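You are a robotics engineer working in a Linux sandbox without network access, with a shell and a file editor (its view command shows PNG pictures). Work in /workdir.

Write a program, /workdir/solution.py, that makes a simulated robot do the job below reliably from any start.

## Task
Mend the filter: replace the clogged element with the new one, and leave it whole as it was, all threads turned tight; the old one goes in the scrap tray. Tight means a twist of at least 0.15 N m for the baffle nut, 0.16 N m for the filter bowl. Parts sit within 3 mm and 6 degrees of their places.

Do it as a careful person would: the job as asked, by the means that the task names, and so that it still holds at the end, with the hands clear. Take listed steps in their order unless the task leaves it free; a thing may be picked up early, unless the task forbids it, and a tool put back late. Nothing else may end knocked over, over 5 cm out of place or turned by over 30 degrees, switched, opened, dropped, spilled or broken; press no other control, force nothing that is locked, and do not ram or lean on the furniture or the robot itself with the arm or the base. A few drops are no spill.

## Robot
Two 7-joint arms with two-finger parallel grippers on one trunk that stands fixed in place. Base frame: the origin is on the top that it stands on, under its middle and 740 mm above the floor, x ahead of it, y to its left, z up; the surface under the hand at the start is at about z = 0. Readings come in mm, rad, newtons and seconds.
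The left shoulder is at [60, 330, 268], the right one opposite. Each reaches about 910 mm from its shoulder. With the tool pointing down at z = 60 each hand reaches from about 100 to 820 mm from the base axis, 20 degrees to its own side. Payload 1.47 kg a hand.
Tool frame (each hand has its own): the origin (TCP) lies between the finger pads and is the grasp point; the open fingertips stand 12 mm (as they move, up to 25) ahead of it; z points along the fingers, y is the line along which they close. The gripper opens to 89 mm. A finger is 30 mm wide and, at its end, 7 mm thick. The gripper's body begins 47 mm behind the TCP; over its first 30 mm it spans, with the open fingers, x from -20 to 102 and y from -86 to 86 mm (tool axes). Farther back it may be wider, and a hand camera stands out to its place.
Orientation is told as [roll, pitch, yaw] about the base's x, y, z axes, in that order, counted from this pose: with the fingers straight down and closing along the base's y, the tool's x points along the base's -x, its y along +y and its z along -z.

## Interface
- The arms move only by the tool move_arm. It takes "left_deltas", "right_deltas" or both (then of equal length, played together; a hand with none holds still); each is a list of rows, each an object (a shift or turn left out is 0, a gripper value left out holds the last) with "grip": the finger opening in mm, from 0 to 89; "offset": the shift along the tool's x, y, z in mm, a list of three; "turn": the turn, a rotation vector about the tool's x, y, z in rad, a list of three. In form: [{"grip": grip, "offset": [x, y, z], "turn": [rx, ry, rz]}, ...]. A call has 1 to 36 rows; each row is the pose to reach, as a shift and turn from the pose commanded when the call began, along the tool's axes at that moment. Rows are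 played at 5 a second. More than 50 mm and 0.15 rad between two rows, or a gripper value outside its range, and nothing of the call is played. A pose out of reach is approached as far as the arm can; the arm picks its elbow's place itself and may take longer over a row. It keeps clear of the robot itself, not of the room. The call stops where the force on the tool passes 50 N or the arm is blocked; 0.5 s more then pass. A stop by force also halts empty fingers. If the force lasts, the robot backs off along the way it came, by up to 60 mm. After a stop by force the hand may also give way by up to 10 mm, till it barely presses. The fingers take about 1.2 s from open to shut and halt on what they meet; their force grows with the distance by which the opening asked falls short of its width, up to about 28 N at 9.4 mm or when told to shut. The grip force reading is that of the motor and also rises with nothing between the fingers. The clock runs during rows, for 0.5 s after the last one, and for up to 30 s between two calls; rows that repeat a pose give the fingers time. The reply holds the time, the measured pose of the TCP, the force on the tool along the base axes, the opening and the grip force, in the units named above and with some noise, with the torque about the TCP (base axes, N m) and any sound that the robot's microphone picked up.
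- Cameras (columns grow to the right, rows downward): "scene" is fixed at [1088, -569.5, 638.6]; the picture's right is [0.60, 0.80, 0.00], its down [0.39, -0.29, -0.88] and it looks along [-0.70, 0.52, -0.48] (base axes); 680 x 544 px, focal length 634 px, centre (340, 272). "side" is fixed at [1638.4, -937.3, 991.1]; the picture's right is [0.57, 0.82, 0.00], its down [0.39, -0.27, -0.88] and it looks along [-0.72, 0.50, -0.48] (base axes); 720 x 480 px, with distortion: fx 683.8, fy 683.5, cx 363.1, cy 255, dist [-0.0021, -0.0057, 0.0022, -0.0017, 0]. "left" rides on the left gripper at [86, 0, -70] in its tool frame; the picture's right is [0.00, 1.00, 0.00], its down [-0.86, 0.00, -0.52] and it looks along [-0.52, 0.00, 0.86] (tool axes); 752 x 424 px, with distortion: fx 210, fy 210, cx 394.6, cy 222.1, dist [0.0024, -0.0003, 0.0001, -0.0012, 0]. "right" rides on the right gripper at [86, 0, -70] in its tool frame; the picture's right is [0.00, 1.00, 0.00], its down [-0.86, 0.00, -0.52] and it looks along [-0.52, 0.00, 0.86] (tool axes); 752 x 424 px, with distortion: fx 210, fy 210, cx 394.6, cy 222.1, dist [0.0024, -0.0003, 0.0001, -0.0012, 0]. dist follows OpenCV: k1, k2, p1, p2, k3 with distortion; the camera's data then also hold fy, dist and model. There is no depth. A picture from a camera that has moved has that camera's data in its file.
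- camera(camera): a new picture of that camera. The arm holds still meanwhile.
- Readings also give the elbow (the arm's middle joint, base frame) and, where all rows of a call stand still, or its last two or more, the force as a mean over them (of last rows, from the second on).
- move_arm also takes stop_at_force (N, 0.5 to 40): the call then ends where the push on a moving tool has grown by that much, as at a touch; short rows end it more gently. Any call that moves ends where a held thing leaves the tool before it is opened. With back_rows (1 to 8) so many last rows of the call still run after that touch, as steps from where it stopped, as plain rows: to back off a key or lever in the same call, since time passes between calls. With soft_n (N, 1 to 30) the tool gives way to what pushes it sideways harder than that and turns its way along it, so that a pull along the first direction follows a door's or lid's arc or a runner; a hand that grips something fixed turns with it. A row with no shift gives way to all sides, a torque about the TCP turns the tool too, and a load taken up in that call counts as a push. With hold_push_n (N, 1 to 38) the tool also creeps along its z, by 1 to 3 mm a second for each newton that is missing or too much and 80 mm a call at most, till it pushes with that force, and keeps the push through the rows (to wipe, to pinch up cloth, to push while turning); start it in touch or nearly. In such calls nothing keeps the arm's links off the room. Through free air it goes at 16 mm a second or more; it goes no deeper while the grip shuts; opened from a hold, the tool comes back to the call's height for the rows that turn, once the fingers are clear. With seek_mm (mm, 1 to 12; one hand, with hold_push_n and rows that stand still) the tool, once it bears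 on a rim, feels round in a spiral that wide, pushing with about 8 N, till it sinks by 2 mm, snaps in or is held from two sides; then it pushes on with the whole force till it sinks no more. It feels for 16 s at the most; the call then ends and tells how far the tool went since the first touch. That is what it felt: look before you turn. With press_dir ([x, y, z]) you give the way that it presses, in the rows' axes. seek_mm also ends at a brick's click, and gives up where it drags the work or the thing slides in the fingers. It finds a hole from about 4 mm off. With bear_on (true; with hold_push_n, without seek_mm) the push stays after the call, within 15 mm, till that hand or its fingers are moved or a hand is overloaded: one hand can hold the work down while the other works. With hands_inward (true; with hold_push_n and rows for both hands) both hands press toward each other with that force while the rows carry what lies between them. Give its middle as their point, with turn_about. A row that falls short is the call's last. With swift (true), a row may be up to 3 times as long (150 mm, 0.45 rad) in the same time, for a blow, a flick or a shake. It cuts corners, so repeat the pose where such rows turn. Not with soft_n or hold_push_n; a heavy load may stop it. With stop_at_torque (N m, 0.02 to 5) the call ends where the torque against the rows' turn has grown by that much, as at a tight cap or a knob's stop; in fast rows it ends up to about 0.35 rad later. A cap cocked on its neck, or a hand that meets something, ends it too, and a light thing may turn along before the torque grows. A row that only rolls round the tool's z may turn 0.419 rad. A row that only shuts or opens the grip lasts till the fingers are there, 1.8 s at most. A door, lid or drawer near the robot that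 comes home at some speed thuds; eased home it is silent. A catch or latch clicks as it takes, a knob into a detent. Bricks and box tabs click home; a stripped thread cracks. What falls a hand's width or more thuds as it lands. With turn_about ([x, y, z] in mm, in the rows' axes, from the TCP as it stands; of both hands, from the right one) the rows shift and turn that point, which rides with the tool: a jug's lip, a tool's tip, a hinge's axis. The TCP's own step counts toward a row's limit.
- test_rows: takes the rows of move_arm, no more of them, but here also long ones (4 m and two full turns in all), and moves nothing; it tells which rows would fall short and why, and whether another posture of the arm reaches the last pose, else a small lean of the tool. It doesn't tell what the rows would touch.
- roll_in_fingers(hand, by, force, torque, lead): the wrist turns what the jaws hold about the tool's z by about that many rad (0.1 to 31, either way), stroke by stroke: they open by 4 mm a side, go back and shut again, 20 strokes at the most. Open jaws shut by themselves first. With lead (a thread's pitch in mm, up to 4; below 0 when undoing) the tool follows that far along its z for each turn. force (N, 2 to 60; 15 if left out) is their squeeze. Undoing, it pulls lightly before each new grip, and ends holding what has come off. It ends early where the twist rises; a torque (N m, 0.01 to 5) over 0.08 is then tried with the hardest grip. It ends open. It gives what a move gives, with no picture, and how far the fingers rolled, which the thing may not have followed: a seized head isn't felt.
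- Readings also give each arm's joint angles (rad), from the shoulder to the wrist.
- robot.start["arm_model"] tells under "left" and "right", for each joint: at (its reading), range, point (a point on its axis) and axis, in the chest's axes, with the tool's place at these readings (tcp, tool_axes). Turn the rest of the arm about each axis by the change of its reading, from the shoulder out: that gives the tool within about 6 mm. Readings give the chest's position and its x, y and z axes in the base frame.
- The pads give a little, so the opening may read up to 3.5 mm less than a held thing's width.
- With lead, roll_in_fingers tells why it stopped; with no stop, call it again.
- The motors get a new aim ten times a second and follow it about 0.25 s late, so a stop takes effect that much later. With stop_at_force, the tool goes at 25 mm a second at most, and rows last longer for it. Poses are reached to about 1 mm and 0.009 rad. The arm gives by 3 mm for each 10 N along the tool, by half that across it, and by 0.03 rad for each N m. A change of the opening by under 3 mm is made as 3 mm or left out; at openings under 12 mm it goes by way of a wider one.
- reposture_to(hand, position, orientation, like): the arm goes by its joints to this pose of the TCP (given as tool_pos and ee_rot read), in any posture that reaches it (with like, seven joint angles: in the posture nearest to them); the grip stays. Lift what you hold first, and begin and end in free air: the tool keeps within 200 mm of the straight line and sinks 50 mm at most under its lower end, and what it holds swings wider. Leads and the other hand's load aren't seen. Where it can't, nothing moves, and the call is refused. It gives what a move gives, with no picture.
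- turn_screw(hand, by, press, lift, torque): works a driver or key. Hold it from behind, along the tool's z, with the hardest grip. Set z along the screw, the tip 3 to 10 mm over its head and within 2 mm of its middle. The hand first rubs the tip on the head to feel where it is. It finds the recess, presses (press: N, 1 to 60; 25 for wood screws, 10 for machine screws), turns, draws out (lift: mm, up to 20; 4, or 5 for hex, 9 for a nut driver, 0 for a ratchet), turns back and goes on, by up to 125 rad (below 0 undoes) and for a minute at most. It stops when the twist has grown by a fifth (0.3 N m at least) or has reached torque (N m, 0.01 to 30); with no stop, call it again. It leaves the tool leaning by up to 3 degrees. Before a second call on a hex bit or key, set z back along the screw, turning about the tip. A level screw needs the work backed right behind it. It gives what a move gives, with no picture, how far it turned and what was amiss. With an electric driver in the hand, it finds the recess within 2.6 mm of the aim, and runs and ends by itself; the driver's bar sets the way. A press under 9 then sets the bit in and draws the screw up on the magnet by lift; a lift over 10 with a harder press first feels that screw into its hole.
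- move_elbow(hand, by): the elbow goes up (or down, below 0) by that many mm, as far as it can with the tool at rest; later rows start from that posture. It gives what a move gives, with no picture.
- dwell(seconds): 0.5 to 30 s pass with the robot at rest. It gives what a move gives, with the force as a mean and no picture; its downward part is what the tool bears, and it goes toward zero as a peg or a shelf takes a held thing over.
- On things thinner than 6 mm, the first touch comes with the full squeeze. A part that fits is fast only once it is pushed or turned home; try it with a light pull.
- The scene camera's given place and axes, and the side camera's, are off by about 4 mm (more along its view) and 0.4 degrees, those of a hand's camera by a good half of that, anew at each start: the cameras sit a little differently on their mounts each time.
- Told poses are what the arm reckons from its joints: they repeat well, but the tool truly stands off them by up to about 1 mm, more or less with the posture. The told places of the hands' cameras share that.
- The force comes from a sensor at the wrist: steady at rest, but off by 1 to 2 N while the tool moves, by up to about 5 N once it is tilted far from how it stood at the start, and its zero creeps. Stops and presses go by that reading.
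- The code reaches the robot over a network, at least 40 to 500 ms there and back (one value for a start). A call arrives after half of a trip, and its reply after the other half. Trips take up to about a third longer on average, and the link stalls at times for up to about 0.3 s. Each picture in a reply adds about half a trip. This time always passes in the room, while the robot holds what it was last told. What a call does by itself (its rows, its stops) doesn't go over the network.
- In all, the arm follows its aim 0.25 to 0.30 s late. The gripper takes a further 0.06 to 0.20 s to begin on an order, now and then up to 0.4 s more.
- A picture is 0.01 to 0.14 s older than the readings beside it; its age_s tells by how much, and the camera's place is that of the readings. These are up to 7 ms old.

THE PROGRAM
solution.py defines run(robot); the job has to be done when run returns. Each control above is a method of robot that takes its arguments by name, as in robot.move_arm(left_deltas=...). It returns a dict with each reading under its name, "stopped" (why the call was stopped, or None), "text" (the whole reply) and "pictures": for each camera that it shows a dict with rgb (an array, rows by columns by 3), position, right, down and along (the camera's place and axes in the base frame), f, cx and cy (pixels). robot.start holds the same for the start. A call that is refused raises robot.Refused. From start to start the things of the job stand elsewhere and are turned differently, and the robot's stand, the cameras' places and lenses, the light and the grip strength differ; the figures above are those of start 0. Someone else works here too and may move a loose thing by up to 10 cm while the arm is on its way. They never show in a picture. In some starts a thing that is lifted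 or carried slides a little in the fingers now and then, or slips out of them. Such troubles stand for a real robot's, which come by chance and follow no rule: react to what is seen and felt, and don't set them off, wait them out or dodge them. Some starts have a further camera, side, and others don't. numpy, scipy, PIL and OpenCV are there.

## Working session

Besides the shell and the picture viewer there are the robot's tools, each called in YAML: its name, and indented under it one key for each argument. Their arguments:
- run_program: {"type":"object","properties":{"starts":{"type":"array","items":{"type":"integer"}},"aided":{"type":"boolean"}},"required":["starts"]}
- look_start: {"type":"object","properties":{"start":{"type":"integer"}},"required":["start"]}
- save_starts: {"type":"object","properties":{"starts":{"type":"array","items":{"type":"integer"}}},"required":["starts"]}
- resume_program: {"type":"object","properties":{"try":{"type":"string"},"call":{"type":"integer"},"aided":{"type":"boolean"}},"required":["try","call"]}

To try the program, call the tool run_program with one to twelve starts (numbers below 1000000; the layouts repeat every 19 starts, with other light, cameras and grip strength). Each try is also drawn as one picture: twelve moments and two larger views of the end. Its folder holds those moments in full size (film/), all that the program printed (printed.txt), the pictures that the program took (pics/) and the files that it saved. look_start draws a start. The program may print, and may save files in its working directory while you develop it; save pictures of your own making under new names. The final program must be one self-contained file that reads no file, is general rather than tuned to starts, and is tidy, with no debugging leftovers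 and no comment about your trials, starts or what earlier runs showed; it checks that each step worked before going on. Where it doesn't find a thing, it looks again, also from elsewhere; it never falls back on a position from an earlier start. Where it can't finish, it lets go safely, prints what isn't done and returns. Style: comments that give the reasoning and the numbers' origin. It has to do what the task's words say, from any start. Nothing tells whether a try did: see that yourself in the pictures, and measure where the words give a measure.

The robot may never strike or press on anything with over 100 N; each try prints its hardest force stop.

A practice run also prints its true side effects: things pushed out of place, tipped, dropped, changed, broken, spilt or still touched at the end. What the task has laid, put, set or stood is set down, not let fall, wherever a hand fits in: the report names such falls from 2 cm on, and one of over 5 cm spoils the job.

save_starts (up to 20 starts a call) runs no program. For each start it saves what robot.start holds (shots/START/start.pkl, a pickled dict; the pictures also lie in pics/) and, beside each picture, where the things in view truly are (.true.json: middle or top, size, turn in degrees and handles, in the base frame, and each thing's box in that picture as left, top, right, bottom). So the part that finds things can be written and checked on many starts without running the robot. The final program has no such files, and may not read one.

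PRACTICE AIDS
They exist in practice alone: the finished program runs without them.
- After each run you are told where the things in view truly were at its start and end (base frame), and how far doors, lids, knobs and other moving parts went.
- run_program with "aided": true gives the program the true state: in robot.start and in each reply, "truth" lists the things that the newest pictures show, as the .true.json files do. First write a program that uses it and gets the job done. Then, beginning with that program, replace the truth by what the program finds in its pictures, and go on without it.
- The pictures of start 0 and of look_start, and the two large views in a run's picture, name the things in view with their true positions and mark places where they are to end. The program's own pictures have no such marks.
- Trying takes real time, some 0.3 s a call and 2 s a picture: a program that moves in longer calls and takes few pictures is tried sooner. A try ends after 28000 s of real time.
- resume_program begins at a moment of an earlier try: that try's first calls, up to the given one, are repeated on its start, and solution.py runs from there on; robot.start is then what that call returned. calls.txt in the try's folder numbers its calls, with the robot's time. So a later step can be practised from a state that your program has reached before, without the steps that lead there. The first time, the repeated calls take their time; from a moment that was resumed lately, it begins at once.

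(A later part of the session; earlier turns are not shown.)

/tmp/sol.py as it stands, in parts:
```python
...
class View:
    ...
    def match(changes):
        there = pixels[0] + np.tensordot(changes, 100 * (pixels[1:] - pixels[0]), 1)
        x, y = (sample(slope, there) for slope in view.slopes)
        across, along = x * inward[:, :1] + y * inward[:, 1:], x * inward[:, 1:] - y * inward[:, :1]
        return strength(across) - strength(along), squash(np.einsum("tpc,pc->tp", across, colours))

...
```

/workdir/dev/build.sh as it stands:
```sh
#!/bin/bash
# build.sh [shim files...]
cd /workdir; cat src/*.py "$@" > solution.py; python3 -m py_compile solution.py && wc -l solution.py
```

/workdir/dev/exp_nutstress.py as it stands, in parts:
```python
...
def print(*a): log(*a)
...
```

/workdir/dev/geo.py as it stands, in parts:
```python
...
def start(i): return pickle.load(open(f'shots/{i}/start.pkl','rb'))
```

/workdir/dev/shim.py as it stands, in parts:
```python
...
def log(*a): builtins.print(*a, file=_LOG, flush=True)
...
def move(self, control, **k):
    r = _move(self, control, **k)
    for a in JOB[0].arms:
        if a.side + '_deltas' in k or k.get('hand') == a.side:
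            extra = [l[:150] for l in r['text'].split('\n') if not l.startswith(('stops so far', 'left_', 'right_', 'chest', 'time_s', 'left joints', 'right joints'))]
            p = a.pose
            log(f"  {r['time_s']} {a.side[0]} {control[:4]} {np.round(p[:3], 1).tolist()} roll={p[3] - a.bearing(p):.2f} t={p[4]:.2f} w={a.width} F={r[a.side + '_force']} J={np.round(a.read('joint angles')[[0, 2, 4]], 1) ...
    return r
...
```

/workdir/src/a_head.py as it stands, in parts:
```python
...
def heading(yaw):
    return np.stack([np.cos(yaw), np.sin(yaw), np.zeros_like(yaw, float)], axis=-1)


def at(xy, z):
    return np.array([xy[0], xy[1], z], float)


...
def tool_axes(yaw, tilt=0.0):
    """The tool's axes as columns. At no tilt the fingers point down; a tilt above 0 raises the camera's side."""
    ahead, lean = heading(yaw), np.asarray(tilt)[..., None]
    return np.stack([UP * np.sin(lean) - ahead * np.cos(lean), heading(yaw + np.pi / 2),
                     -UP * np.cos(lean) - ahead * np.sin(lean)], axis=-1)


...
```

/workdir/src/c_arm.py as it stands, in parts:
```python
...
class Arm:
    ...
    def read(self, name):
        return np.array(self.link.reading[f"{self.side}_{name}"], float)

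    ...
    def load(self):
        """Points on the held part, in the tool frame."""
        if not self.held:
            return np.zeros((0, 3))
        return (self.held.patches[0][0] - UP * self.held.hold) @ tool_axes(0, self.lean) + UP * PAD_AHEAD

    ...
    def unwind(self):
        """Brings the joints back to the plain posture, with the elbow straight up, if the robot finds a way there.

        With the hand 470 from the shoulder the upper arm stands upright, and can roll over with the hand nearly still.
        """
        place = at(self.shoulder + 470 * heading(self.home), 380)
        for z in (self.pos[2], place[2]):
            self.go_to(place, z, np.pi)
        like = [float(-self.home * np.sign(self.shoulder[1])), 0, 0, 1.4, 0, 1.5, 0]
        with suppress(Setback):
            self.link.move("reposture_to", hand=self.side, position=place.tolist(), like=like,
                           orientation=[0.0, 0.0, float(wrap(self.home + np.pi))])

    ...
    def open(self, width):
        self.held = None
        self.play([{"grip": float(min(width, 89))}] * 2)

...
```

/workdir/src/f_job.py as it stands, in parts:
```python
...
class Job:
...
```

```bash
cd /workdir && cat > /tmp/fl.py <<'E'
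import re,sys,glob
# where the wrist flips: J5 beyond 2 with the hand upright
for f in sorted(glob.glob(f'runs/{sys.argv[1]}_*/log.txt')):
    L=open(f).read().split('\n'); state={}; out=[]; last_tilt={}
    for i,l in enumerate(L):
        m=re.match(r'\s+([\d.]+) ([lr]) \w+ .* t=([-\d.]+) .*J=\[([-\d.]+), ([-\d.]+), ([-\d.]+)',l)
        if not m: continue
        if abs(float(m[3]))>0.3:
            last_tilt[m[2]]=([x for x in L[:i] if x.startswith('>>')][-1].split()[1],m[3]); continue
        fl=abs(float(m[6]))>1.9
        if fl!=state.get(m[2],False): out.append(f"{m[1]}{m[2]} "+(f"IN after {last_tilt.get(m[2])}" if fl else 'OUT'))
        state[m[2]]=fl
    if out: print(f.split('/')[1],'; '.join(out)[:330])
E
python3 /tmp/fl.py 046; python3 /tmp/fl.py 04[0-2];  python3 /tmp/fl.py 03[0-9] | head -20
```

```text
046_start0 1371.0r IN after ('back_off', '0.76'); 1444.6r OUT; 1447.4r IN after ('back_off', '0.76'); 1558.5r OUT
046_start14 1071.1r IN after ('back_off', '0.86'); 1175.6r OUT
046_start16 540.9l IN after ('back_off', '0.67'); 581.3l OUT; 583.7l IN after ('back_off', '0.67'); 586.2l OUT; 591.5l IN after ('back_off', '0.67'); 602.0l OUT; 606.4l IN after ('back_off', '0.67')
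046_start17 860.0l IN after ('back_off', '0.60')
046_start3 495.8r IN after ('back_off', '0.89'); 605.4r OUT; 612.0r IN after ('back_off', '0.84'); 667.9r OUT; 1316.7r IN after ('put_down', '0.87'); 1367.9r OUT
046_start6 887.8r IN after ('back_off', '0.80'); 898.0r OUT; 1135.8r IN after ('back_off', '0.81'); 1153.7r OUT
033_start145 760.1r IN after ('back_off', '1.05'); 803.6r OUT
034_start1 198.2r IN after ('put_down', '1.04'); 268.1r OUT
035_start1 505.7r IN after ('put_down', '1.05'); 590.8r OUT
035_start15 425.2l IN after ('put_down', '1.04'); 442.0l OUT; 452.2l IN after ('put_down', '1.04'); 457.5l OUT; 462.1l IN after ('put_down', '1.04'); 483.1l OUT
035_start9 303.4l IN after ('put_down', '1.05'); 475.0l OUT
```

```bash
cd /workdir && cat > dev/exp_unw.py <<'E'


def _run(robot):
    job = Job(robot); arm = job.arms[SIDE]; arm.home = HOME
    J = lambda: np.round(arm.read('joint angles'), 1).tolist()
    print('start', J(), arm.pos)
    def repo(r, z, tilt, turn=0, like=None):
        place = at(arm.shoulder + r * heading(arm.home), z)
        rot = Rotation.from_matrix(tool_axes(arm.home + np.pi + turn, tilt) @ tool_axes(0).T).as_euler('xyz')
        like = like or [float(-arm.home * np.sign(arm.shoulder[1])), 0, 0, 1.4, 0, 1.5 - tilt, 0]
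        try:
            job.link.move("reposture_to", hand=arm.side, position=place.tolist(), orientation=rot.tolist(), like=like)
            print('ok', r, z, tilt, turn, J()); return True
        except Setback as e: N.append((r, z, tilt, str(e)[-30:-15]))
    N = []
    for r, z, tilt in CANDS:
        if repo(r, z, tilt): break
    print(len(N), set(n[3] for n in N))
    repo(470, 380, 0)
SIDE, HOME = 0, -0.43
CANDS = [(470, 380, 0), (470, 300, 0), (400, 250, 0), (560, 400, 0.4), (560, 300, 0.4), (650, 420, 0.8), (650, 320, 0.8), (700, 450, 1.2), (700, 300, 1.2)]
E
dev/build.sh dev/shim.py dev/exp_unw.py
```

```text
1535 solution.py
```

resume_program:
  try: "046_start16"
  call: 266

```text
start 16: the program ran to its end; ended at 754 s after 10 calls; force stops 0; side effects: filter baffle is still touched; picture: runs/048_start16/film.png
truly, at the start (base frame, mm): new element middle [657.0, 134.0, 17.0], turned -49.0 degrees; baffle nut middle [600.0, 57.0, 103.0], turned 180.0 degrees; filter bowl middle [600.0, 57.0, 101.0], turned 180.0 degrees; bowl guard middle [600.0, 57.0, 82.0], turned 180.0 degrees; clogged element middle [600.0, 57.0, 79.0], turned 180.0 degrees; filter scrap top [888.0, 127.0, 4.0], turned 147.0 degrees
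truly, at the end (base frame, mm): new element middle [657.0, 134.0, 17.0], turned -49.0 degrees; baffle nut middle [487.0, 135.0, 228.0], turned 119.0 degrees; filter bowl middle [380.0, 58.0, 51.0], turned 176.0 degrees; bowl guard middle [539.0, 257.0, 32.0], turned -162.0 degrees; clogged element middle [600.0, 57.0, 79.0], turned -180.0 degrees; filter scrap top [888.0, 127.0, 4.0], turned 147.0 degrees
start [2.9, -1.0, -1.7, 1.3, 2.2, -1.6, -2.5] [487.3 134.1 249.6]
9 {'nd no way there'}
```

```bash
cd /workdir && ls shots | head -3 | tr '\n' ' '; python3 - <<'E'
import pickle,glob,numpy as np
s=pickle.load(open(sorted(glob.glob('shots/*/start.pkl'))[0],'rb'))
m=s['arm_model']['left']; print(type(m), list(m.keys()) if isinstance(m,dict) else len(m))
J=m['joints'] if isinstance(m,dict) and 'joints' in m else m
for j in J: print({k:np.round(v,2).tolist() for k,v in j.items()})
E
ls dev | tr '\n' ' '
```

```text
0 1 10 <class 'dict'> ['at', 'range', 'point', 'axis', 'slides', 'tcp', 'tool_axes']
a.png after_break.py aid_job.py b.png build.sh data.py drops.py exp_goto.py exp_nut.py exp_nutstress.py exp_reach.py exp_stress.py exp_torque.py exp_unw.py exp_unwind.py geo.py inhand.py lib0.py mosaic.py nutlib.py old ortho.py ortho2.py plan.py shim.py show.py slides.py solution_042.py src_024 src_027 src_031 src_034 src_036 src_039 src_043 story.sh sub.py sum.sh t_cal.py t_f.py t_lay.py t_lie.py t_local.py t_lost.py t_old.py t_old2.py t_oldcol.py t_slide.py t_slips.py t_wall.py t_x.py v.py Traceback (most recent call last):
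  File "<stdin>", line 5, in <module>
AttributeError: 'str' object has no attribute 'items'
```

```bash
cd /workdir && cat dev/build.sh && wc -l src/*.py && cat src/a_head.py
```

```text
#!/bin/bash
# build.sh [shim files...]
cd /workdir; cat src/*.py "$@" > solution.py; python3 -m py_compile solution.py && wc -l solution.py
  232 src/a_head.py
  325 src/c_arm.py
   78 src/d_view.py
  120 src/e_eyes.py
  685 src/f_job.py
 1440 total
"""Changes the element of an air filter.

The guard, the bowl and the baffle nut come off and are stood on the bench, the clogged element goes in the scrap
tray, and the new element and the three parts go on in the opposite order. Things are found by matching their outlines
in the hand cameras' pictures. Each step is checked by grip width, touch, twist, sound or sight, and is done again
from where the part then is if the check fails.

Lengths are in mm, angles in rad and forces in N. A pose is (x, y, z, yaw, tilt) in the base frame.
"""
from contextlib import suppress
from copy import copy
from dataclasses import dataclass, replace
from itertools import cycle, product

import cv2
import numpy as np
from scipy.spatial.transform import Rotation

UP = np.array([0.0, 0.0, 1.0])


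class Setback(Exception):
    """A step failed and may be tried again."""


def heading(yaw):
    return np.stack([np.cos(yaw), np.sin(yaw), np.zeros_like(yaw, float)], axis=-1)


def at(xy, z):
    return np.array([xy[0], xy[1], z], float)


def unit(vectors):
    return vectors / np.linalg.norm(vectors, axis=-1, keepdims=True)


def wrap(angle):
    return (angle + np.pi) % (2 * np.pi) - np.pi


def tool_axes(yaw, tilt=0.0):
    """The tool's axes as columns. At no tilt the fingers point down; a tilt above 0 raises the camera's side."""
    ahead, lean = heading(yaw), np.asarray(tilt)[..., None]
    return np.stack([UP * np.sin(lean) - ahead * np.cos(lean), heading(yaw + np.pi / 2),
                     -UP * np.cos(lean) - ahead * np.sin(lean)], axis=-1)


def placed(points, pose):
    """A thing's own points in the base frame. It stands upright at no tilt and lies along its yaw at a right angle."""
    pose = np.asarray(pose, float)
    axes = tool_axes(pose[..., 3], pose[..., 4]) * (-1, 1, -1)
    return points @ np.swapaxes(axes, -1, -2) + pose[..., None, :3]


def round_body(*circles):
    """Points on circles, each given as (radius, height)."""
    return np.vstack([heading(np.arange(24) * np.pi / 12) * radius + UP * height for radius, height in circles])


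def square_body(half_length, half_width, *heights):
    """Points on a rectangle at each of these heights."""
    rim = [(u, v) for u in np.linspace(-1, 1, 5) for v in np.linspace(-1, 1, 5) if max(abs(u), abs(v)) == 1]
    return np.array([(u * half_length, v * half_width, z) for z in heights for u, v in rim])


# ---------------------------------------------------------------------------------------------------------------------
# The things. Their sizes were measured with the cameras, the fingers' opening and the fingertips' touch.
# ---------------------------------------------------------------------------------------------------------------------

# How a patch differs from what lies round it, as weights on log red, green and blue. The divisor is the least
# difference that such a patch shows against the grey bench, so a true edge gives 1 or more.
LIGHT = np.array([1, 1, 1]) / 0.6
BLUE = np.array([-1, 0, 1]) / 0.25
BLUISH = np.array([-1, 0, 1]) / 0.07
RED = np.array([1, -1, 0]) / 0.4
BROWN = np.array([-1, 8, -7]) / 0.4     # against the red tray as well


@dataclass(frozen=True, eq=False)
class Thing:
    name: str
    patches: list   # convex bodies, each as (points, colour), whose outlines show in a picture
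    step: float     # spacing of the guesses in a search, small against the thing
    yaws: tuple     # the turns that look different

    def shown(self, tilt):
        """The patches worth matching. The flat ends of a lying thing are seen edge on, if at all."""
        return [patch for patch in self.patches if not tilt or np.ptp(patch[0][:, 2]) > 0]


@dataclass(frozen=True, eq=False)
class Part(Thing):
    radius: float
    height: float
    seat: float         # z of its foot when it is home on the filter
    width: float        # the fingers' opening when they hold it
    hold: float         # height of the pads' middle over its foot
    rest: float = 0     # how far over its seat it rests before it is turned or pushed home
    rim: float = 43     # how far over its seat it meets the filter if it is off centre
    pitch: float = 0    # of its thread
    face: tuple = ()    # (opening, height over its foot) of a flat face that both fingertips can touch from above

    @property
    def give(self):
        """How far it may slide down in the fingers and still be held."""
        return max(20, self.height / 3)


GUARD_WALL = round_body((27, 0), (27, 64))
DRAIN_CAP = round_body((7, 88), (7, 96), (2.5, 102))
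STUD_TOP, TRAY_FLOOR = 105.0, 4.0


def element(name, colour):
    patches = [(round_body((13, 0), (13, 34)), colour), (round_body((13, 34)), colour), (round_body((3, 33)), -LIGHT)]
    return Part(name, patches, 4, (0,), radius=13, height=34, seat=62, width=25.6, hold=23)


OLD, NEW = element("clogged element", BROWN), element("new element", LIGHT)
GUARD = Part("bowl guard", [(GUARD_WALL, BLUE), (round_body((27, 64)), BLUE), (round_body((24.2, 64)), -BLUE)], 7, (0,),
             radius=27, height=64, seat=50, width=54.3, hold=54, rest=1, rim=88, face=(47, 64))
BOWL = Part("filter bowl", [(round_body((23, 0), (23, 86)), BLUISH), (round_body((21, 88)), BLUISH),
                            (DRAIN_CAP, -LIGHT)],
            5, (0,), radius=23, height=102, seat=50, width=46.4, hold=63, rest=6, rim=11, pitch=2, face=(24, 88))
# The nut is held by its knob, with the fingertips just over the flange.
NUT_BODIES = round_body((16, 0), (16, 3), (12.3, 14)), round_body((16, 0), (16, 3)), round_body((12.3, 3), (12.3, 14))
NUT_HOLE = (round_body((3.4, 14)), -LIGHT)
NUT = Part("baffle nut", [(NUT_BODIES[0], -LIGHT), (round_body((12.3, 14)), -LIGHT), NUT_HOLE], 4, (0,),
           radius=16, height=14, seat=96, width=24.8, hold=17, rest=6, rim=9, pitch=1, face=(12, 14))
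# It may fall on its knob, or on the edges of knob and flange with its axis 109 degrees from upright. It then looks
# different and can only be held by the flange, so it counts as another part, whose place is under the flange's middle.
UPTURNED_NUT = replace(NUT, name="upturned nut", width=32,
                       patches=[(14 * UP - NUT_BODIES[0], -LIGHT), (round_body((16, 14)), -LIGHT), NUT_HOLE])
TIPPED_NUT = replace(NUT, name="tipped nut", width=32, height=31, step=6, yaws=tuple(np.arange(12) * np.pi / 6),
                     patches=[(placed(body - 1.5 * UP, (0, 0, 15.6, 0, 1.9)), -LIGHT) for body in NUT_BODIES])
NUT_FORMS = (NUT, UPTURNED_NUT, TIPPED_NUT)
FILTER = Thing("filter", [(square_body(60, 45, 0, 8), BLUISH), (GUARD_WALL + UP * GUARD.seat, BLUE),
                          (DRAIN_CAP + UP * BOWL.seat, -LIGHT)], 11, tuple(np.arange(10) * np.pi / 10))
TRAY = Thing("scrap tray", [(square_body(70, 55, 0, 30), RED)], 12, tuple(np.arange(12) * np.pi / 12))
# The leaflet is a sheet of 420 x 305 that leans back by 30 degrees; its place is the middle of its lower edge.
SHEET = (square_body(210, 152.5, 0) + (0, 152.5, 0)) @ Rotation.from_euler("x", -np.pi / 3).as_matrix()
LEAFLET = Thing("leaflet", [(SHEET, LIGHT)], 22, tuple(np.arange(42) * np.pi / 21))

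# The filter is bolted to the bench, which reaches this far from it: along its plate, to the front, and back to a wall.
BENCH_ENDS, BENCH_FRONT, WALL = 650.0, 335.0, 550.0

# From the robot's description.
SHOULDERS = {"left": np.array([60.0, 330.0, 268.0]), "right": np.array([60.0, -330.0, 268.0])}


class Bench:
    """What is known of where the things are, and how much room they leave."""

    def __init__(self):
        self.places = {}                        # poses of the things that stand or lie on the bench
        self.stack = [OLD, NUT, BOWL, GUARD]    # the parts that are on the filter
        self.fallen = set()                     # the parts that have slipped out of a hand
        self.back = 0                           # on which side across the filter the wall is: 1 or -1, once known

    @property
    def stack_top(self):
        return max([STUD_TOP] + [part.seat + part.height for part in self.stack])

    def lift_off(self, part):
        """How far over its seat a held part clears the stack, even if it has slid down in the fingers."""
        return self.stack_top + part.give + 5 - part.seat

    def local(self, thing, points):
        """Where points lie along and across a thing."""
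        pose = self.places[thing]
        return [(points[..., :2] - pose[:2]) @ heading(pose[3] + turn)[:2] for turn in (0, np.pi / 2)]

    def off_tray(self, points):
        """How far points lie outside the middle of the tray's walls, which are 4 thick; below 0 inside."""
        if TRAY not in self.places:
            return np.full(points.shape[:-1], 1000.0)
        u, v = self.local(TRAY, points)
        return np.maximum(abs(u) - 68, abs(v) - 53)

    def in_tray(self, part):
        return part in self.places and self.off_tray(self.places[part]) < 0

    def on_top(self, points):
        """Whether points lie over the bench, as far as that is known."""
        if not self.back:
            return np.full(points.shape[:-1], True)
        u, v = self.local(FILTER, points)
        return (abs(u) < BENCH_ENDS) & (self.back * v > -BENCH_FRONT) & (self.back * v < WALL)

    def decoys(self, wanted=None):
        """Bodies that could be taken for a wanted thing: the leaflet's drawings, and other parts with a margin."""
        bodies = [placed(SHEET, self.places[LEAFLET])] if LEAFLET in self.places else []
        if isinstance(wanted, Part) and FILTER in self.places:
            poses = {part: self.places[FILTER] + (0, 0, part.seat, 0, 0) for part in self.stack} | self.places
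            bodies += [placed(round_body((part.radius + 4, 0), (part.radius + 4, part.height + 4)), pose)
                       for part, pose in poses.items() if isinstance(part, Part) and part is not wanted]
        return bodies

    def clearance(self, points, without=()):
        """About how far each point is from the nearest thing, the wall or the robot's fixed parts."""
        x, y, z = np.moveaxis(points, -1, 0)

        def post(centre, radius, top):
            return np.maximum(np.hypot(x - centre[0], y - centre[1]) - radius, z - top)

        def box(u, v, half_length, half_width, top):
            return np.maximum(np.maximum(abs(u) - half_length, abs(v) - half_width), z - top)

        gaps = [np.full(x.shape, 1000.0)]
        if "robot" not in without:
            # The arms' columns, and the mast with its foot.
            gaps += [post(shoulder, 65, 600) for shoulder in SHOULDERS.values()]
            gaps += [post((0, 0), 25, 600), post((0, 0), 45, 60), box(x, y, 75, 30, 90)]
        for thing, pose in self.places.items():
            if thing in without:
                continue
            u, v = self.local(thing, points)
            if thing is FILTER:
                # The plate with its bolts, the head with its ports, the boss, and what is stacked on that. The bare
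                # stud counts as thick, or it would fit between the points that stand for the hand.
                gaps += [box(u, v, 60, 46, 14), box(u, v, 56, 34, 50), post(pose, 22, 62), WALL - self.back * v,
                         post(pose, max([10] + [part.radius for part in self.stack]), self.stack_top)]
            elif thing is TRAY:
                gaps.append(np.maximum(abs(self.off_tray(points)) - 2, z - 30))
            elif thing is LEAFLET:
                # The wedge under the sheet, back to the end of its prop.
                gaps.append(np.max([abs(u) - 210, z * 0.5 - v * 0.866, v - 195, z - 265], axis=0))
            else:
                middles = placed(np.outer([0, 0.5, 1], UP) * thing.height, pose)
                gaps += [post(p, thing.radius, p[2] + thing.radius * abs(np.sin(pose[4]))) for p in middles]
        return np.min(gaps, axis=0)
```

```bash
cd /workdir && cat src/c_arm.py
```

```text
# ---------------------------------------------------------------------------------------------------------------------
# The arms
# ---------------------------------------------------------------------------------------------------------------------

# From the arm model: the wrist lies behind and beside the TCP, and upper arm and forearm add up to 649.
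WRIST_BACK, WRIST_ASIDE, WRIST_RADIUS, WRIST_REACH = 247.0, 76.0, 50.0, 642.0
# The last joint is in the middle of its range when the tool's yaw is half a turn from the bearing off the shoulder.
# That yaw less the bearing is called the roll here. Near the ends of the range the whole arm winds itself up.
ROLL_RANGE = np.pi - 0.7
# Tilted any farther, the camera or the wrist would meet the bench before the fingers reach a low part.
TILT_RANGE = np.radians([-30, 60])
# The middle of the pads lies this far ahead of the TCP when they hold one of the parts.
PAD_AHEAD = 12.0


def within_tilt(tilt):
    return (tilt > TILT_RANGE[0] - 0.01) & (tilt < TILT_RANGE[1] + 0.01)


def tip_reach(width):
    """How far the fingertips stand ahead of the TCP at an opening, as measured by touching the bench."""
    return float(np.interp(width, [26, 46, 54, 70, 89], [25.5, 23.7, 22.8, 19.0, 13.0]))


def hand_points(width):
    """Points on the hand's skin in the tool frame, from its described size: fingers, palm, body, camera and wrist."""
    half, tip = width / 2, tip_reach(width)
    points = [(x, side * (half + out), z) for x in (-15, 0, 15) for side in (-1, 1)
              for out, z in ((0, tip), (7, tip), (12, tip - 22), (24, tip - 45), (42, -47))]
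    points += product((-20, 0, 20), range(-45, 46, 15), [-47])
    points += product((-40, 40), range(-60, 61, 20), (-80, -120))
    points += product([-58], (-20, 0, 20), [-90])
    points += product(range(34, 103, 17), (-16, 0, 16), (-50, -90))
    return np.vstack([points, round_body(*[(WRIST_RADIUS, z) for z in (-170, -230, -290)])[::3]])


class Link:
    """Passes calls to the robot and keeps its newest readings."""

    def __init__(self, robot):
        self.robot = robot
        self.reading = robot.start
        self.snaps = 0      # how often the microphone has heard a push fit go home

    def ask(self, control, **arguments):
        try:
            return getattr(self.robot, control)(**arguments)
        except self.robot.Refused as refusal:
            raise Setback(f"{control} was refused: {refusal}") from None

    def move(self, control, **arguments):
        self.reading = self.ask(control, **arguments)
        self.snaps += any(line.startswith("heard") and "snap" in line for line in self.reading["text"].splitlines())
        return self.reading


class Arm:
    """Plans and makes the moves of one arm."""

    def __init__(self, link, bench, side):
        self.link, self.bench, self.side = link, bench, side
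        self.shoulder = SHOULDERS[side]
        self.home = self.bearing(self.pos)
        self.mount = np.zeros(6)    # how its camera sits off the told place: a shift and a turn in the camera's axes
        self.held = None
        self.lean = 0.0             # the tool's tilt at which the held part is upright
        self.shunned = []           # poses that have led to a setback, at any height

    def read(self, name):
        return np.array(self.link.reading[f"{self.side}_{name}"], float)

    @property
    def pos(self):
        return self.read("tool_pos")

    @property
    def axes(self):
        return Rotation.from_euler("xyz", self.read("ee_rot")).as_matrix() @ tool_axes(0)

    @property
    def pad(self):
        return self.pos + PAD_AHEAD * self.axes[:, 2]

    @property
    def width(self):
        return float(self.read("width"))

    @property
    def load(self):
        """Points on the held part, in the tool frame."""
        if not self.held:
            return np.zeros((0, 3))
        return (self.held.patches[0][0] - UP * self.held.hold) @ tool_axes(0, self.lean) + UP * PAD_AHEAD

    @property
    def twisted(self):
        """Whether the upper arm has rolled over. The first joint is then at its end, and the tool strays in turns."""
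        return abs(self.read("joint angles")[2]) > 1.4

    @property
    def pose(self):
        """The last joint tells which whole turn the yaw is in, so that no move winds that joint past its end."""
        axes = self.axes
        yaw = np.arctan2(-axes[0, 1], axes[1, 1])
        rough = self.bearing(self.pos) + np.pi + self.read("joint angles")[6] * np.sign(self.shoulder[1])
        return np.array([*self.pos, rough + wrap(yaw - rough), np.arctan2(axes[2, 0], -axes[2, 2])])

    def bearing(self, points):
        return np.arctan2(points[..., 1] - self.shoulder[1], points[..., 0] - self.shoulder[0])

    def distance(self, points):
        return np.linalg.norm(points[..., :2] - self.shoulder[:2], axis=-1)

    def wrist(self, poses):
        along = tool_axes(poses[..., 3], poses[..., 4])[..., 2]
        out = heading(self.bearing(poses))
        aside = unit(out - along * np.sum(out * along, axis=-1, keepdims=True))
        return poses[..., :3] - WRIST_BACK * along - WRIST_ASIDE * aside

    def stretch(self, poses):
        return np.linalg.norm(self.wrist(poses) - self.shoulder, axis=-1)

    def strain(self, poses):
        """How far the arm is from comfort: folded up it meets itself, and stretched out it has no play."""
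        stretch = self.stretch(poses)
        return np.maximum(230 - stretch, 0) + np.maximum(stretch - 590, 0)

    def room(self, poses, width, without=()):
        """The least gap between the things on the bench and the hand, its load and the forearm, at each pose."""
        points = np.vstack([hand_points(width), self.load[::3]])
        hand = points @ np.swapaxes(tool_axes(poses[..., 3], poses[..., 4]), -1, -2) + poses[..., None, :3]
        wrist = self.wrist(poses)[..., None, :]
        forearm = wrist + unit(self.shoulder - wrist) * np.array([[0], [60], [120]])
        return np.minimum(self.bench.clearance(hand, without).min(axis=-1),
                          self.bench.clearance(forearm, (*without, "robot")).min(axis=-1) - WRIST_RADIUS)

    def route(self, goal, width):
        """Poses on an arc round the shoulder to the goal, raised over whatever is in the way; or None."""
        ends = np.array([self.pose, goal])
        share = np.linspace(0, 1, 25)
        poses = ends[0] + share[:, None] * (ends[1] - ends[0])
        radius, bearing = (np.interp(share, [0, 1], of(ends)) for of in (self.distance, self.bearing))
        poses[:, :2] = (self.shoulder + radius[:, None] * heading(bearing))[:, :2]
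        # A gap of 25 is wanted all along, but near an end no more than grows from what that end has.
        gone = np.linalg.norm(poses[:, None, :2] - ends[:, :2], axis=-1)
        wanted = np.minimum(25, np.min(self.room(ends, width) - 1 + gone / 3, axis=1))
        for _ in range(40):
            tight = self.room(poses, width) < wanted
            if not tight.any():
                break
            poses[tight, 2] += 10
        else:
            return None
        # One rise and one fall, begun a pose early and ended a pose late, since the arm cuts corners.
        z = np.minimum(np.maximum.accumulate(poses[:, 2]), np.maximum.accumulate(poses[::-1, 2])[::-1])
        poses[1:-1, 2] = np.max([z[:-2], z[1:-1], z[2:]], axis=0)
        return poses[1:] if self.stretch(poses[1:]).max() < WRIST_REACH else None

    def around(self, points, tilts=(0.0,)):
        """Aims with the pads at one of these points, at any roll and any of these tilts."""
        return [(*point, self.bearing(point) + np.pi + turn, tilt)
                for point in points for turn in np.arange(-7, 8) * np.pi / 10 for tilt in tilts]

    def rate(self, aims, hover, width, without=()):
        """The TCP's pose for each aim (a pose of the pads' middle), and the cost of sinking there from so far above."""
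        poses = np.array(aims, float).reshape(-1, 5)
        axes = tool_axes(poses[:, 3], poses[:, 4])
        roll = (poses[:, 3] - self.bearing(poses)) % (2 * np.pi)
        poses[:, 3] = self.bearing(poses) + roll
        # The fingertips reach 13.5 farther and 15 to each side; a low aim is raised to keep them 3.5 off the ground.
        ground = TRAY_FLOOR * (self.bench.off_tray(poses) < 0)
        poses[:, 2] = np.maximum(poses[:, 2], ground + 3.5 + 13.5 * np.cos(poses[:, 4]) + 15 * abs(np.sin(poses[:, 4])))
        poses[:, :3] -= PAD_AHEAD * axes[..., 2]
        columns = poses[:, None] + np.outer([0, 15, 30, hover / 2, hover], [0, 0, 1, 0, 0])
        room = self.room(columns, width, without).min(axis=1)
        usable = (room > 3) & (abs(roll - np.pi) < ROLL_RANGE) & (self.stretch(columns).max(axis=1) < WRIST_REACH)
        usable &= within_tilt(poses[:, 4]) & (poses[:, 2] + (axes[:, 2] @ hand_points(width).T).min(axis=1) > 2)
        for pose in self.shunned:
            usable &= np.linalg.norm((poses - pose) / (30, 30, np.inf, 0.7, 0.2), axis=1) > 1
        # The weights prefer an upright hand in the middle of its roll, but give that up for a few mm more room.
        cost = 12 * abs(roll - np.pi) + 40 * abs(poses[:, 4]) + self.strain(poses) / 2 - 2 * np.minimum(room, 25)
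        return poses, np.where(usable, cost, np.inf)

    def plan(self, aims, hover, width, without=()):
        """Picks the easiest of the aims; gives the way to the pose above it and the TCP's pose at the aim, or None."""
        poses, costs = self.rate(aims, hover, width, without)
        for pose in poses[np.argsort(costs)[:min(np.isfinite(costs).sum(), 40)]]:
            way = self.route(pose + (0, 0, hover, 0, 0), width)
            if way is not None and self.can_follow([*way, pose]):
                return way, pose
        return None

    def spaced(self, way, step, turn, ease=False):
        """Poses along a way that are at most a step and a turn apart; eased, they start and end slowly."""
        way = np.vstack([self.pose, way])
        change = np.diff(way, axis=0)
        rows = np.maximum(np.linalg.norm(change[:, :3], axis=1) / step, np.hypot(*change[:, 3:].T) / turn)
        rows = np.r_[0, np.cumsum(rows + 1e-6)]
        share = np.linspace(0, 1, int(rows[-1] * (np.pi / 2 if ease else 1)) + 2)[1:]
        if ease:
            share = (1 - np.cos(np.pi * share)) / 2
        return [np.array([np.interp(part * rows[-1], rows, column) for column in way.T]) for part in share]

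    def rows_to(self, poses):
        """Rows for these poses. A turn goes on growing past half a turn, or the arm would take the other way round."""
        pos, axes, rows, last = self.pos, self.axes, [], np.zeros(3)
        for pose in poses:
            turn = Rotation.from_matrix(axes.T @ tool_axes(*pose[3:])).as_rotvec()
            last = turn if np.linalg.norm(turn - last) < np.pi else turn - 2 * np.pi * unit(turn)
            rows.append({"offset": (axes.T @ (pose[:3] - pos)).tolist(), "turn": last.tolist()})
        return rows

    def can_follow(self, way):
        poses = self.spaced(way, 50, 0.4)
        rows = self.rows_to(poses[::-1][::len(poses) // 36 + 1][::-1])
        return "would fall short" not in self.link.ask("test_rows", **{self.side + "_deltas": rows})["text"]

    def play(self, rows, **options):
        """Plays rows and tells why they ended early, if they did. Fingers that close further have lost their load."""
        reply = self.link.move("move_arm", **{self.side + "_deltas": rows}, **options)
        # The pads give by 3.5 at the most.
        if self.held and self.width < self.held.width - 5:
            part, self.held = self.held, None
            self.bench.fallen.add(part)
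            # Lost right over the filter, it may well have dropped onto it; the next grip there will tell.
            if np.linalg.norm(self.pad[:2] - self.bench.places[FILTER][:2]) < 12:
                self.bench.stack.append(part)
            raise Setback(f"the {part.name} slipped out of the fingers")
        return reply["stopped"] or ("out of reach" if "out of reach" in reply["text"] else "")

    def follow(self, way, step, grip=None, **options):
        """Moves along a way in calls of up to 36 rows and under half a turn; tells why it ended early, if it did."""
        # Rows may be 0.15 rad apart. The last one is repeated, since the arm follows about a row late.
        poses = self.spaced(way, step, 0.13, ease="stop_at_force" not in options)
        poses.append(poses[-1])
        while poses:
            count, start = 1, self.pose
            while count < min(36, len(poses)) and np.abs(poses[count][3:] - start[3:]).sum() < 3:
                count += 1
            rows = self.rows_to(poses[:count])
            if grip is not None:
                rows[0]["grip"] = float(grip)
            stop = self.play(rows, **options)
            if stop:
                return stop
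            poses = poses[count:]
        return ""

    def travel(self, way, width):
        stop = self.follow(way, 30) if self.held else self.follow(way, 40, width)
        if stop:
            self.shunned.append(way[-1])
            raise Setback(f"the {self.side} arm was held up on its way: {stop}")

    def go_to(self, xy, z, roll):
        """Takes the hand, pointing down, to this height or as much higher as it needs; tells whether it could."""
        goals = np.array([(*xy[:2], z + up, self.bearing(xy) + roll, 0) for up in range(0, 200, 20)])
        goals = goals[self.room(goals, 89) > 12]
        way = self.route(goals[0], 89) if len(goals) else None
        if way is None or not self.can_follow(way):
            return False
        self.travel(way, 89)
        return True

    def park(self, roll=None):
        """Raises the hand to where its camera sees the whole bench.

        It keeps to the bearing that it started on: swung outward, the elbow could meet a wall.
        """
        place = at(self.shoulder + 350 * heading(self.home), 540)
        if roll is None and np.linalg.norm(self.pos - place) < 10:
            return
        roll = roll or np.clip(self.pose[3] - self.bearing(self.pos), 0.6, 2 * np.pi - 0.6)
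        if not self.go_to(place, place[2], roll):
            self.unwind()
            if not self.go_to(place, place[2], roll):
                raise Setback(f"the {self.side} arm can't get out of the way")

    def unwind(self):
        """Brings the joints back to the plain posture, with the elbow straight up, if the robot finds a way there.

        With the hand 470 from the shoulder the upper arm stands upright, and can roll over with the hand nearly still.
        """
        place = at(self.shoulder + 470 * heading(self.home), 380)
        for z in (self.pos[2], place[2]):
            self.go_to(place, z, np.pi)
        like = [float(-self.home * np.sign(self.shoulder[1])), 0, 0, 1.4, 0, 1.5, 0]
        with suppress(Setback):
            self.link.move("reposture_to", hand=self.side, position=place.tolist(), like=like,
                           orientation=[0.0, 0.0, float(wrap(self.home + np.pi))])

    def level(self, pose, z, step=20):
        """Moves to a height on the upright line through a pose."""
        return self.follow([np.array([*pose[:2], z, *pose[3:]])], step)

    def feel(self, pose, z, force):
        """Sinks slowly on that line toward a height; tells why it ended early, if it did."""
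        way = [np.array([*pose[:2], height, *pose[3:]]) for height in (max(z, self.pos[2] - 3), z)]
        return self.follow(way, 4, stop_at_force=force)

    def touch(self, pose, z):
        """Sinks until it meets something, which should be at height z; tells how much higher it was, or None.

        3 N is just over the sensor's noise while the tool moves, so an early stop counts only once it repeats.
        """
        # A load may have slid up in the fingers, and then comes to rest that much later.
        lowest, last = z - (25 if self.held else 10), np.inf
        for _ in range(5):
            if "force" not in self.feel(pose, lowest, 3):
                return None
            if self.pos[2] < z + 1.2 or self.pos[2] > last - 0.7:
                break
            last = self.pos[2]
        return self.pos[2] - z

    def open(self, width):
        self.held = None
        self.play([{"grip": float(min(width, 89))}] * 2)

    def close_on(self, part):
        """Shuts the fingers; tells whether they stopped at the part's width."""
        self.play([{"grip": 0}] * 2)
        return abs(self.width - part.width) < 3
```

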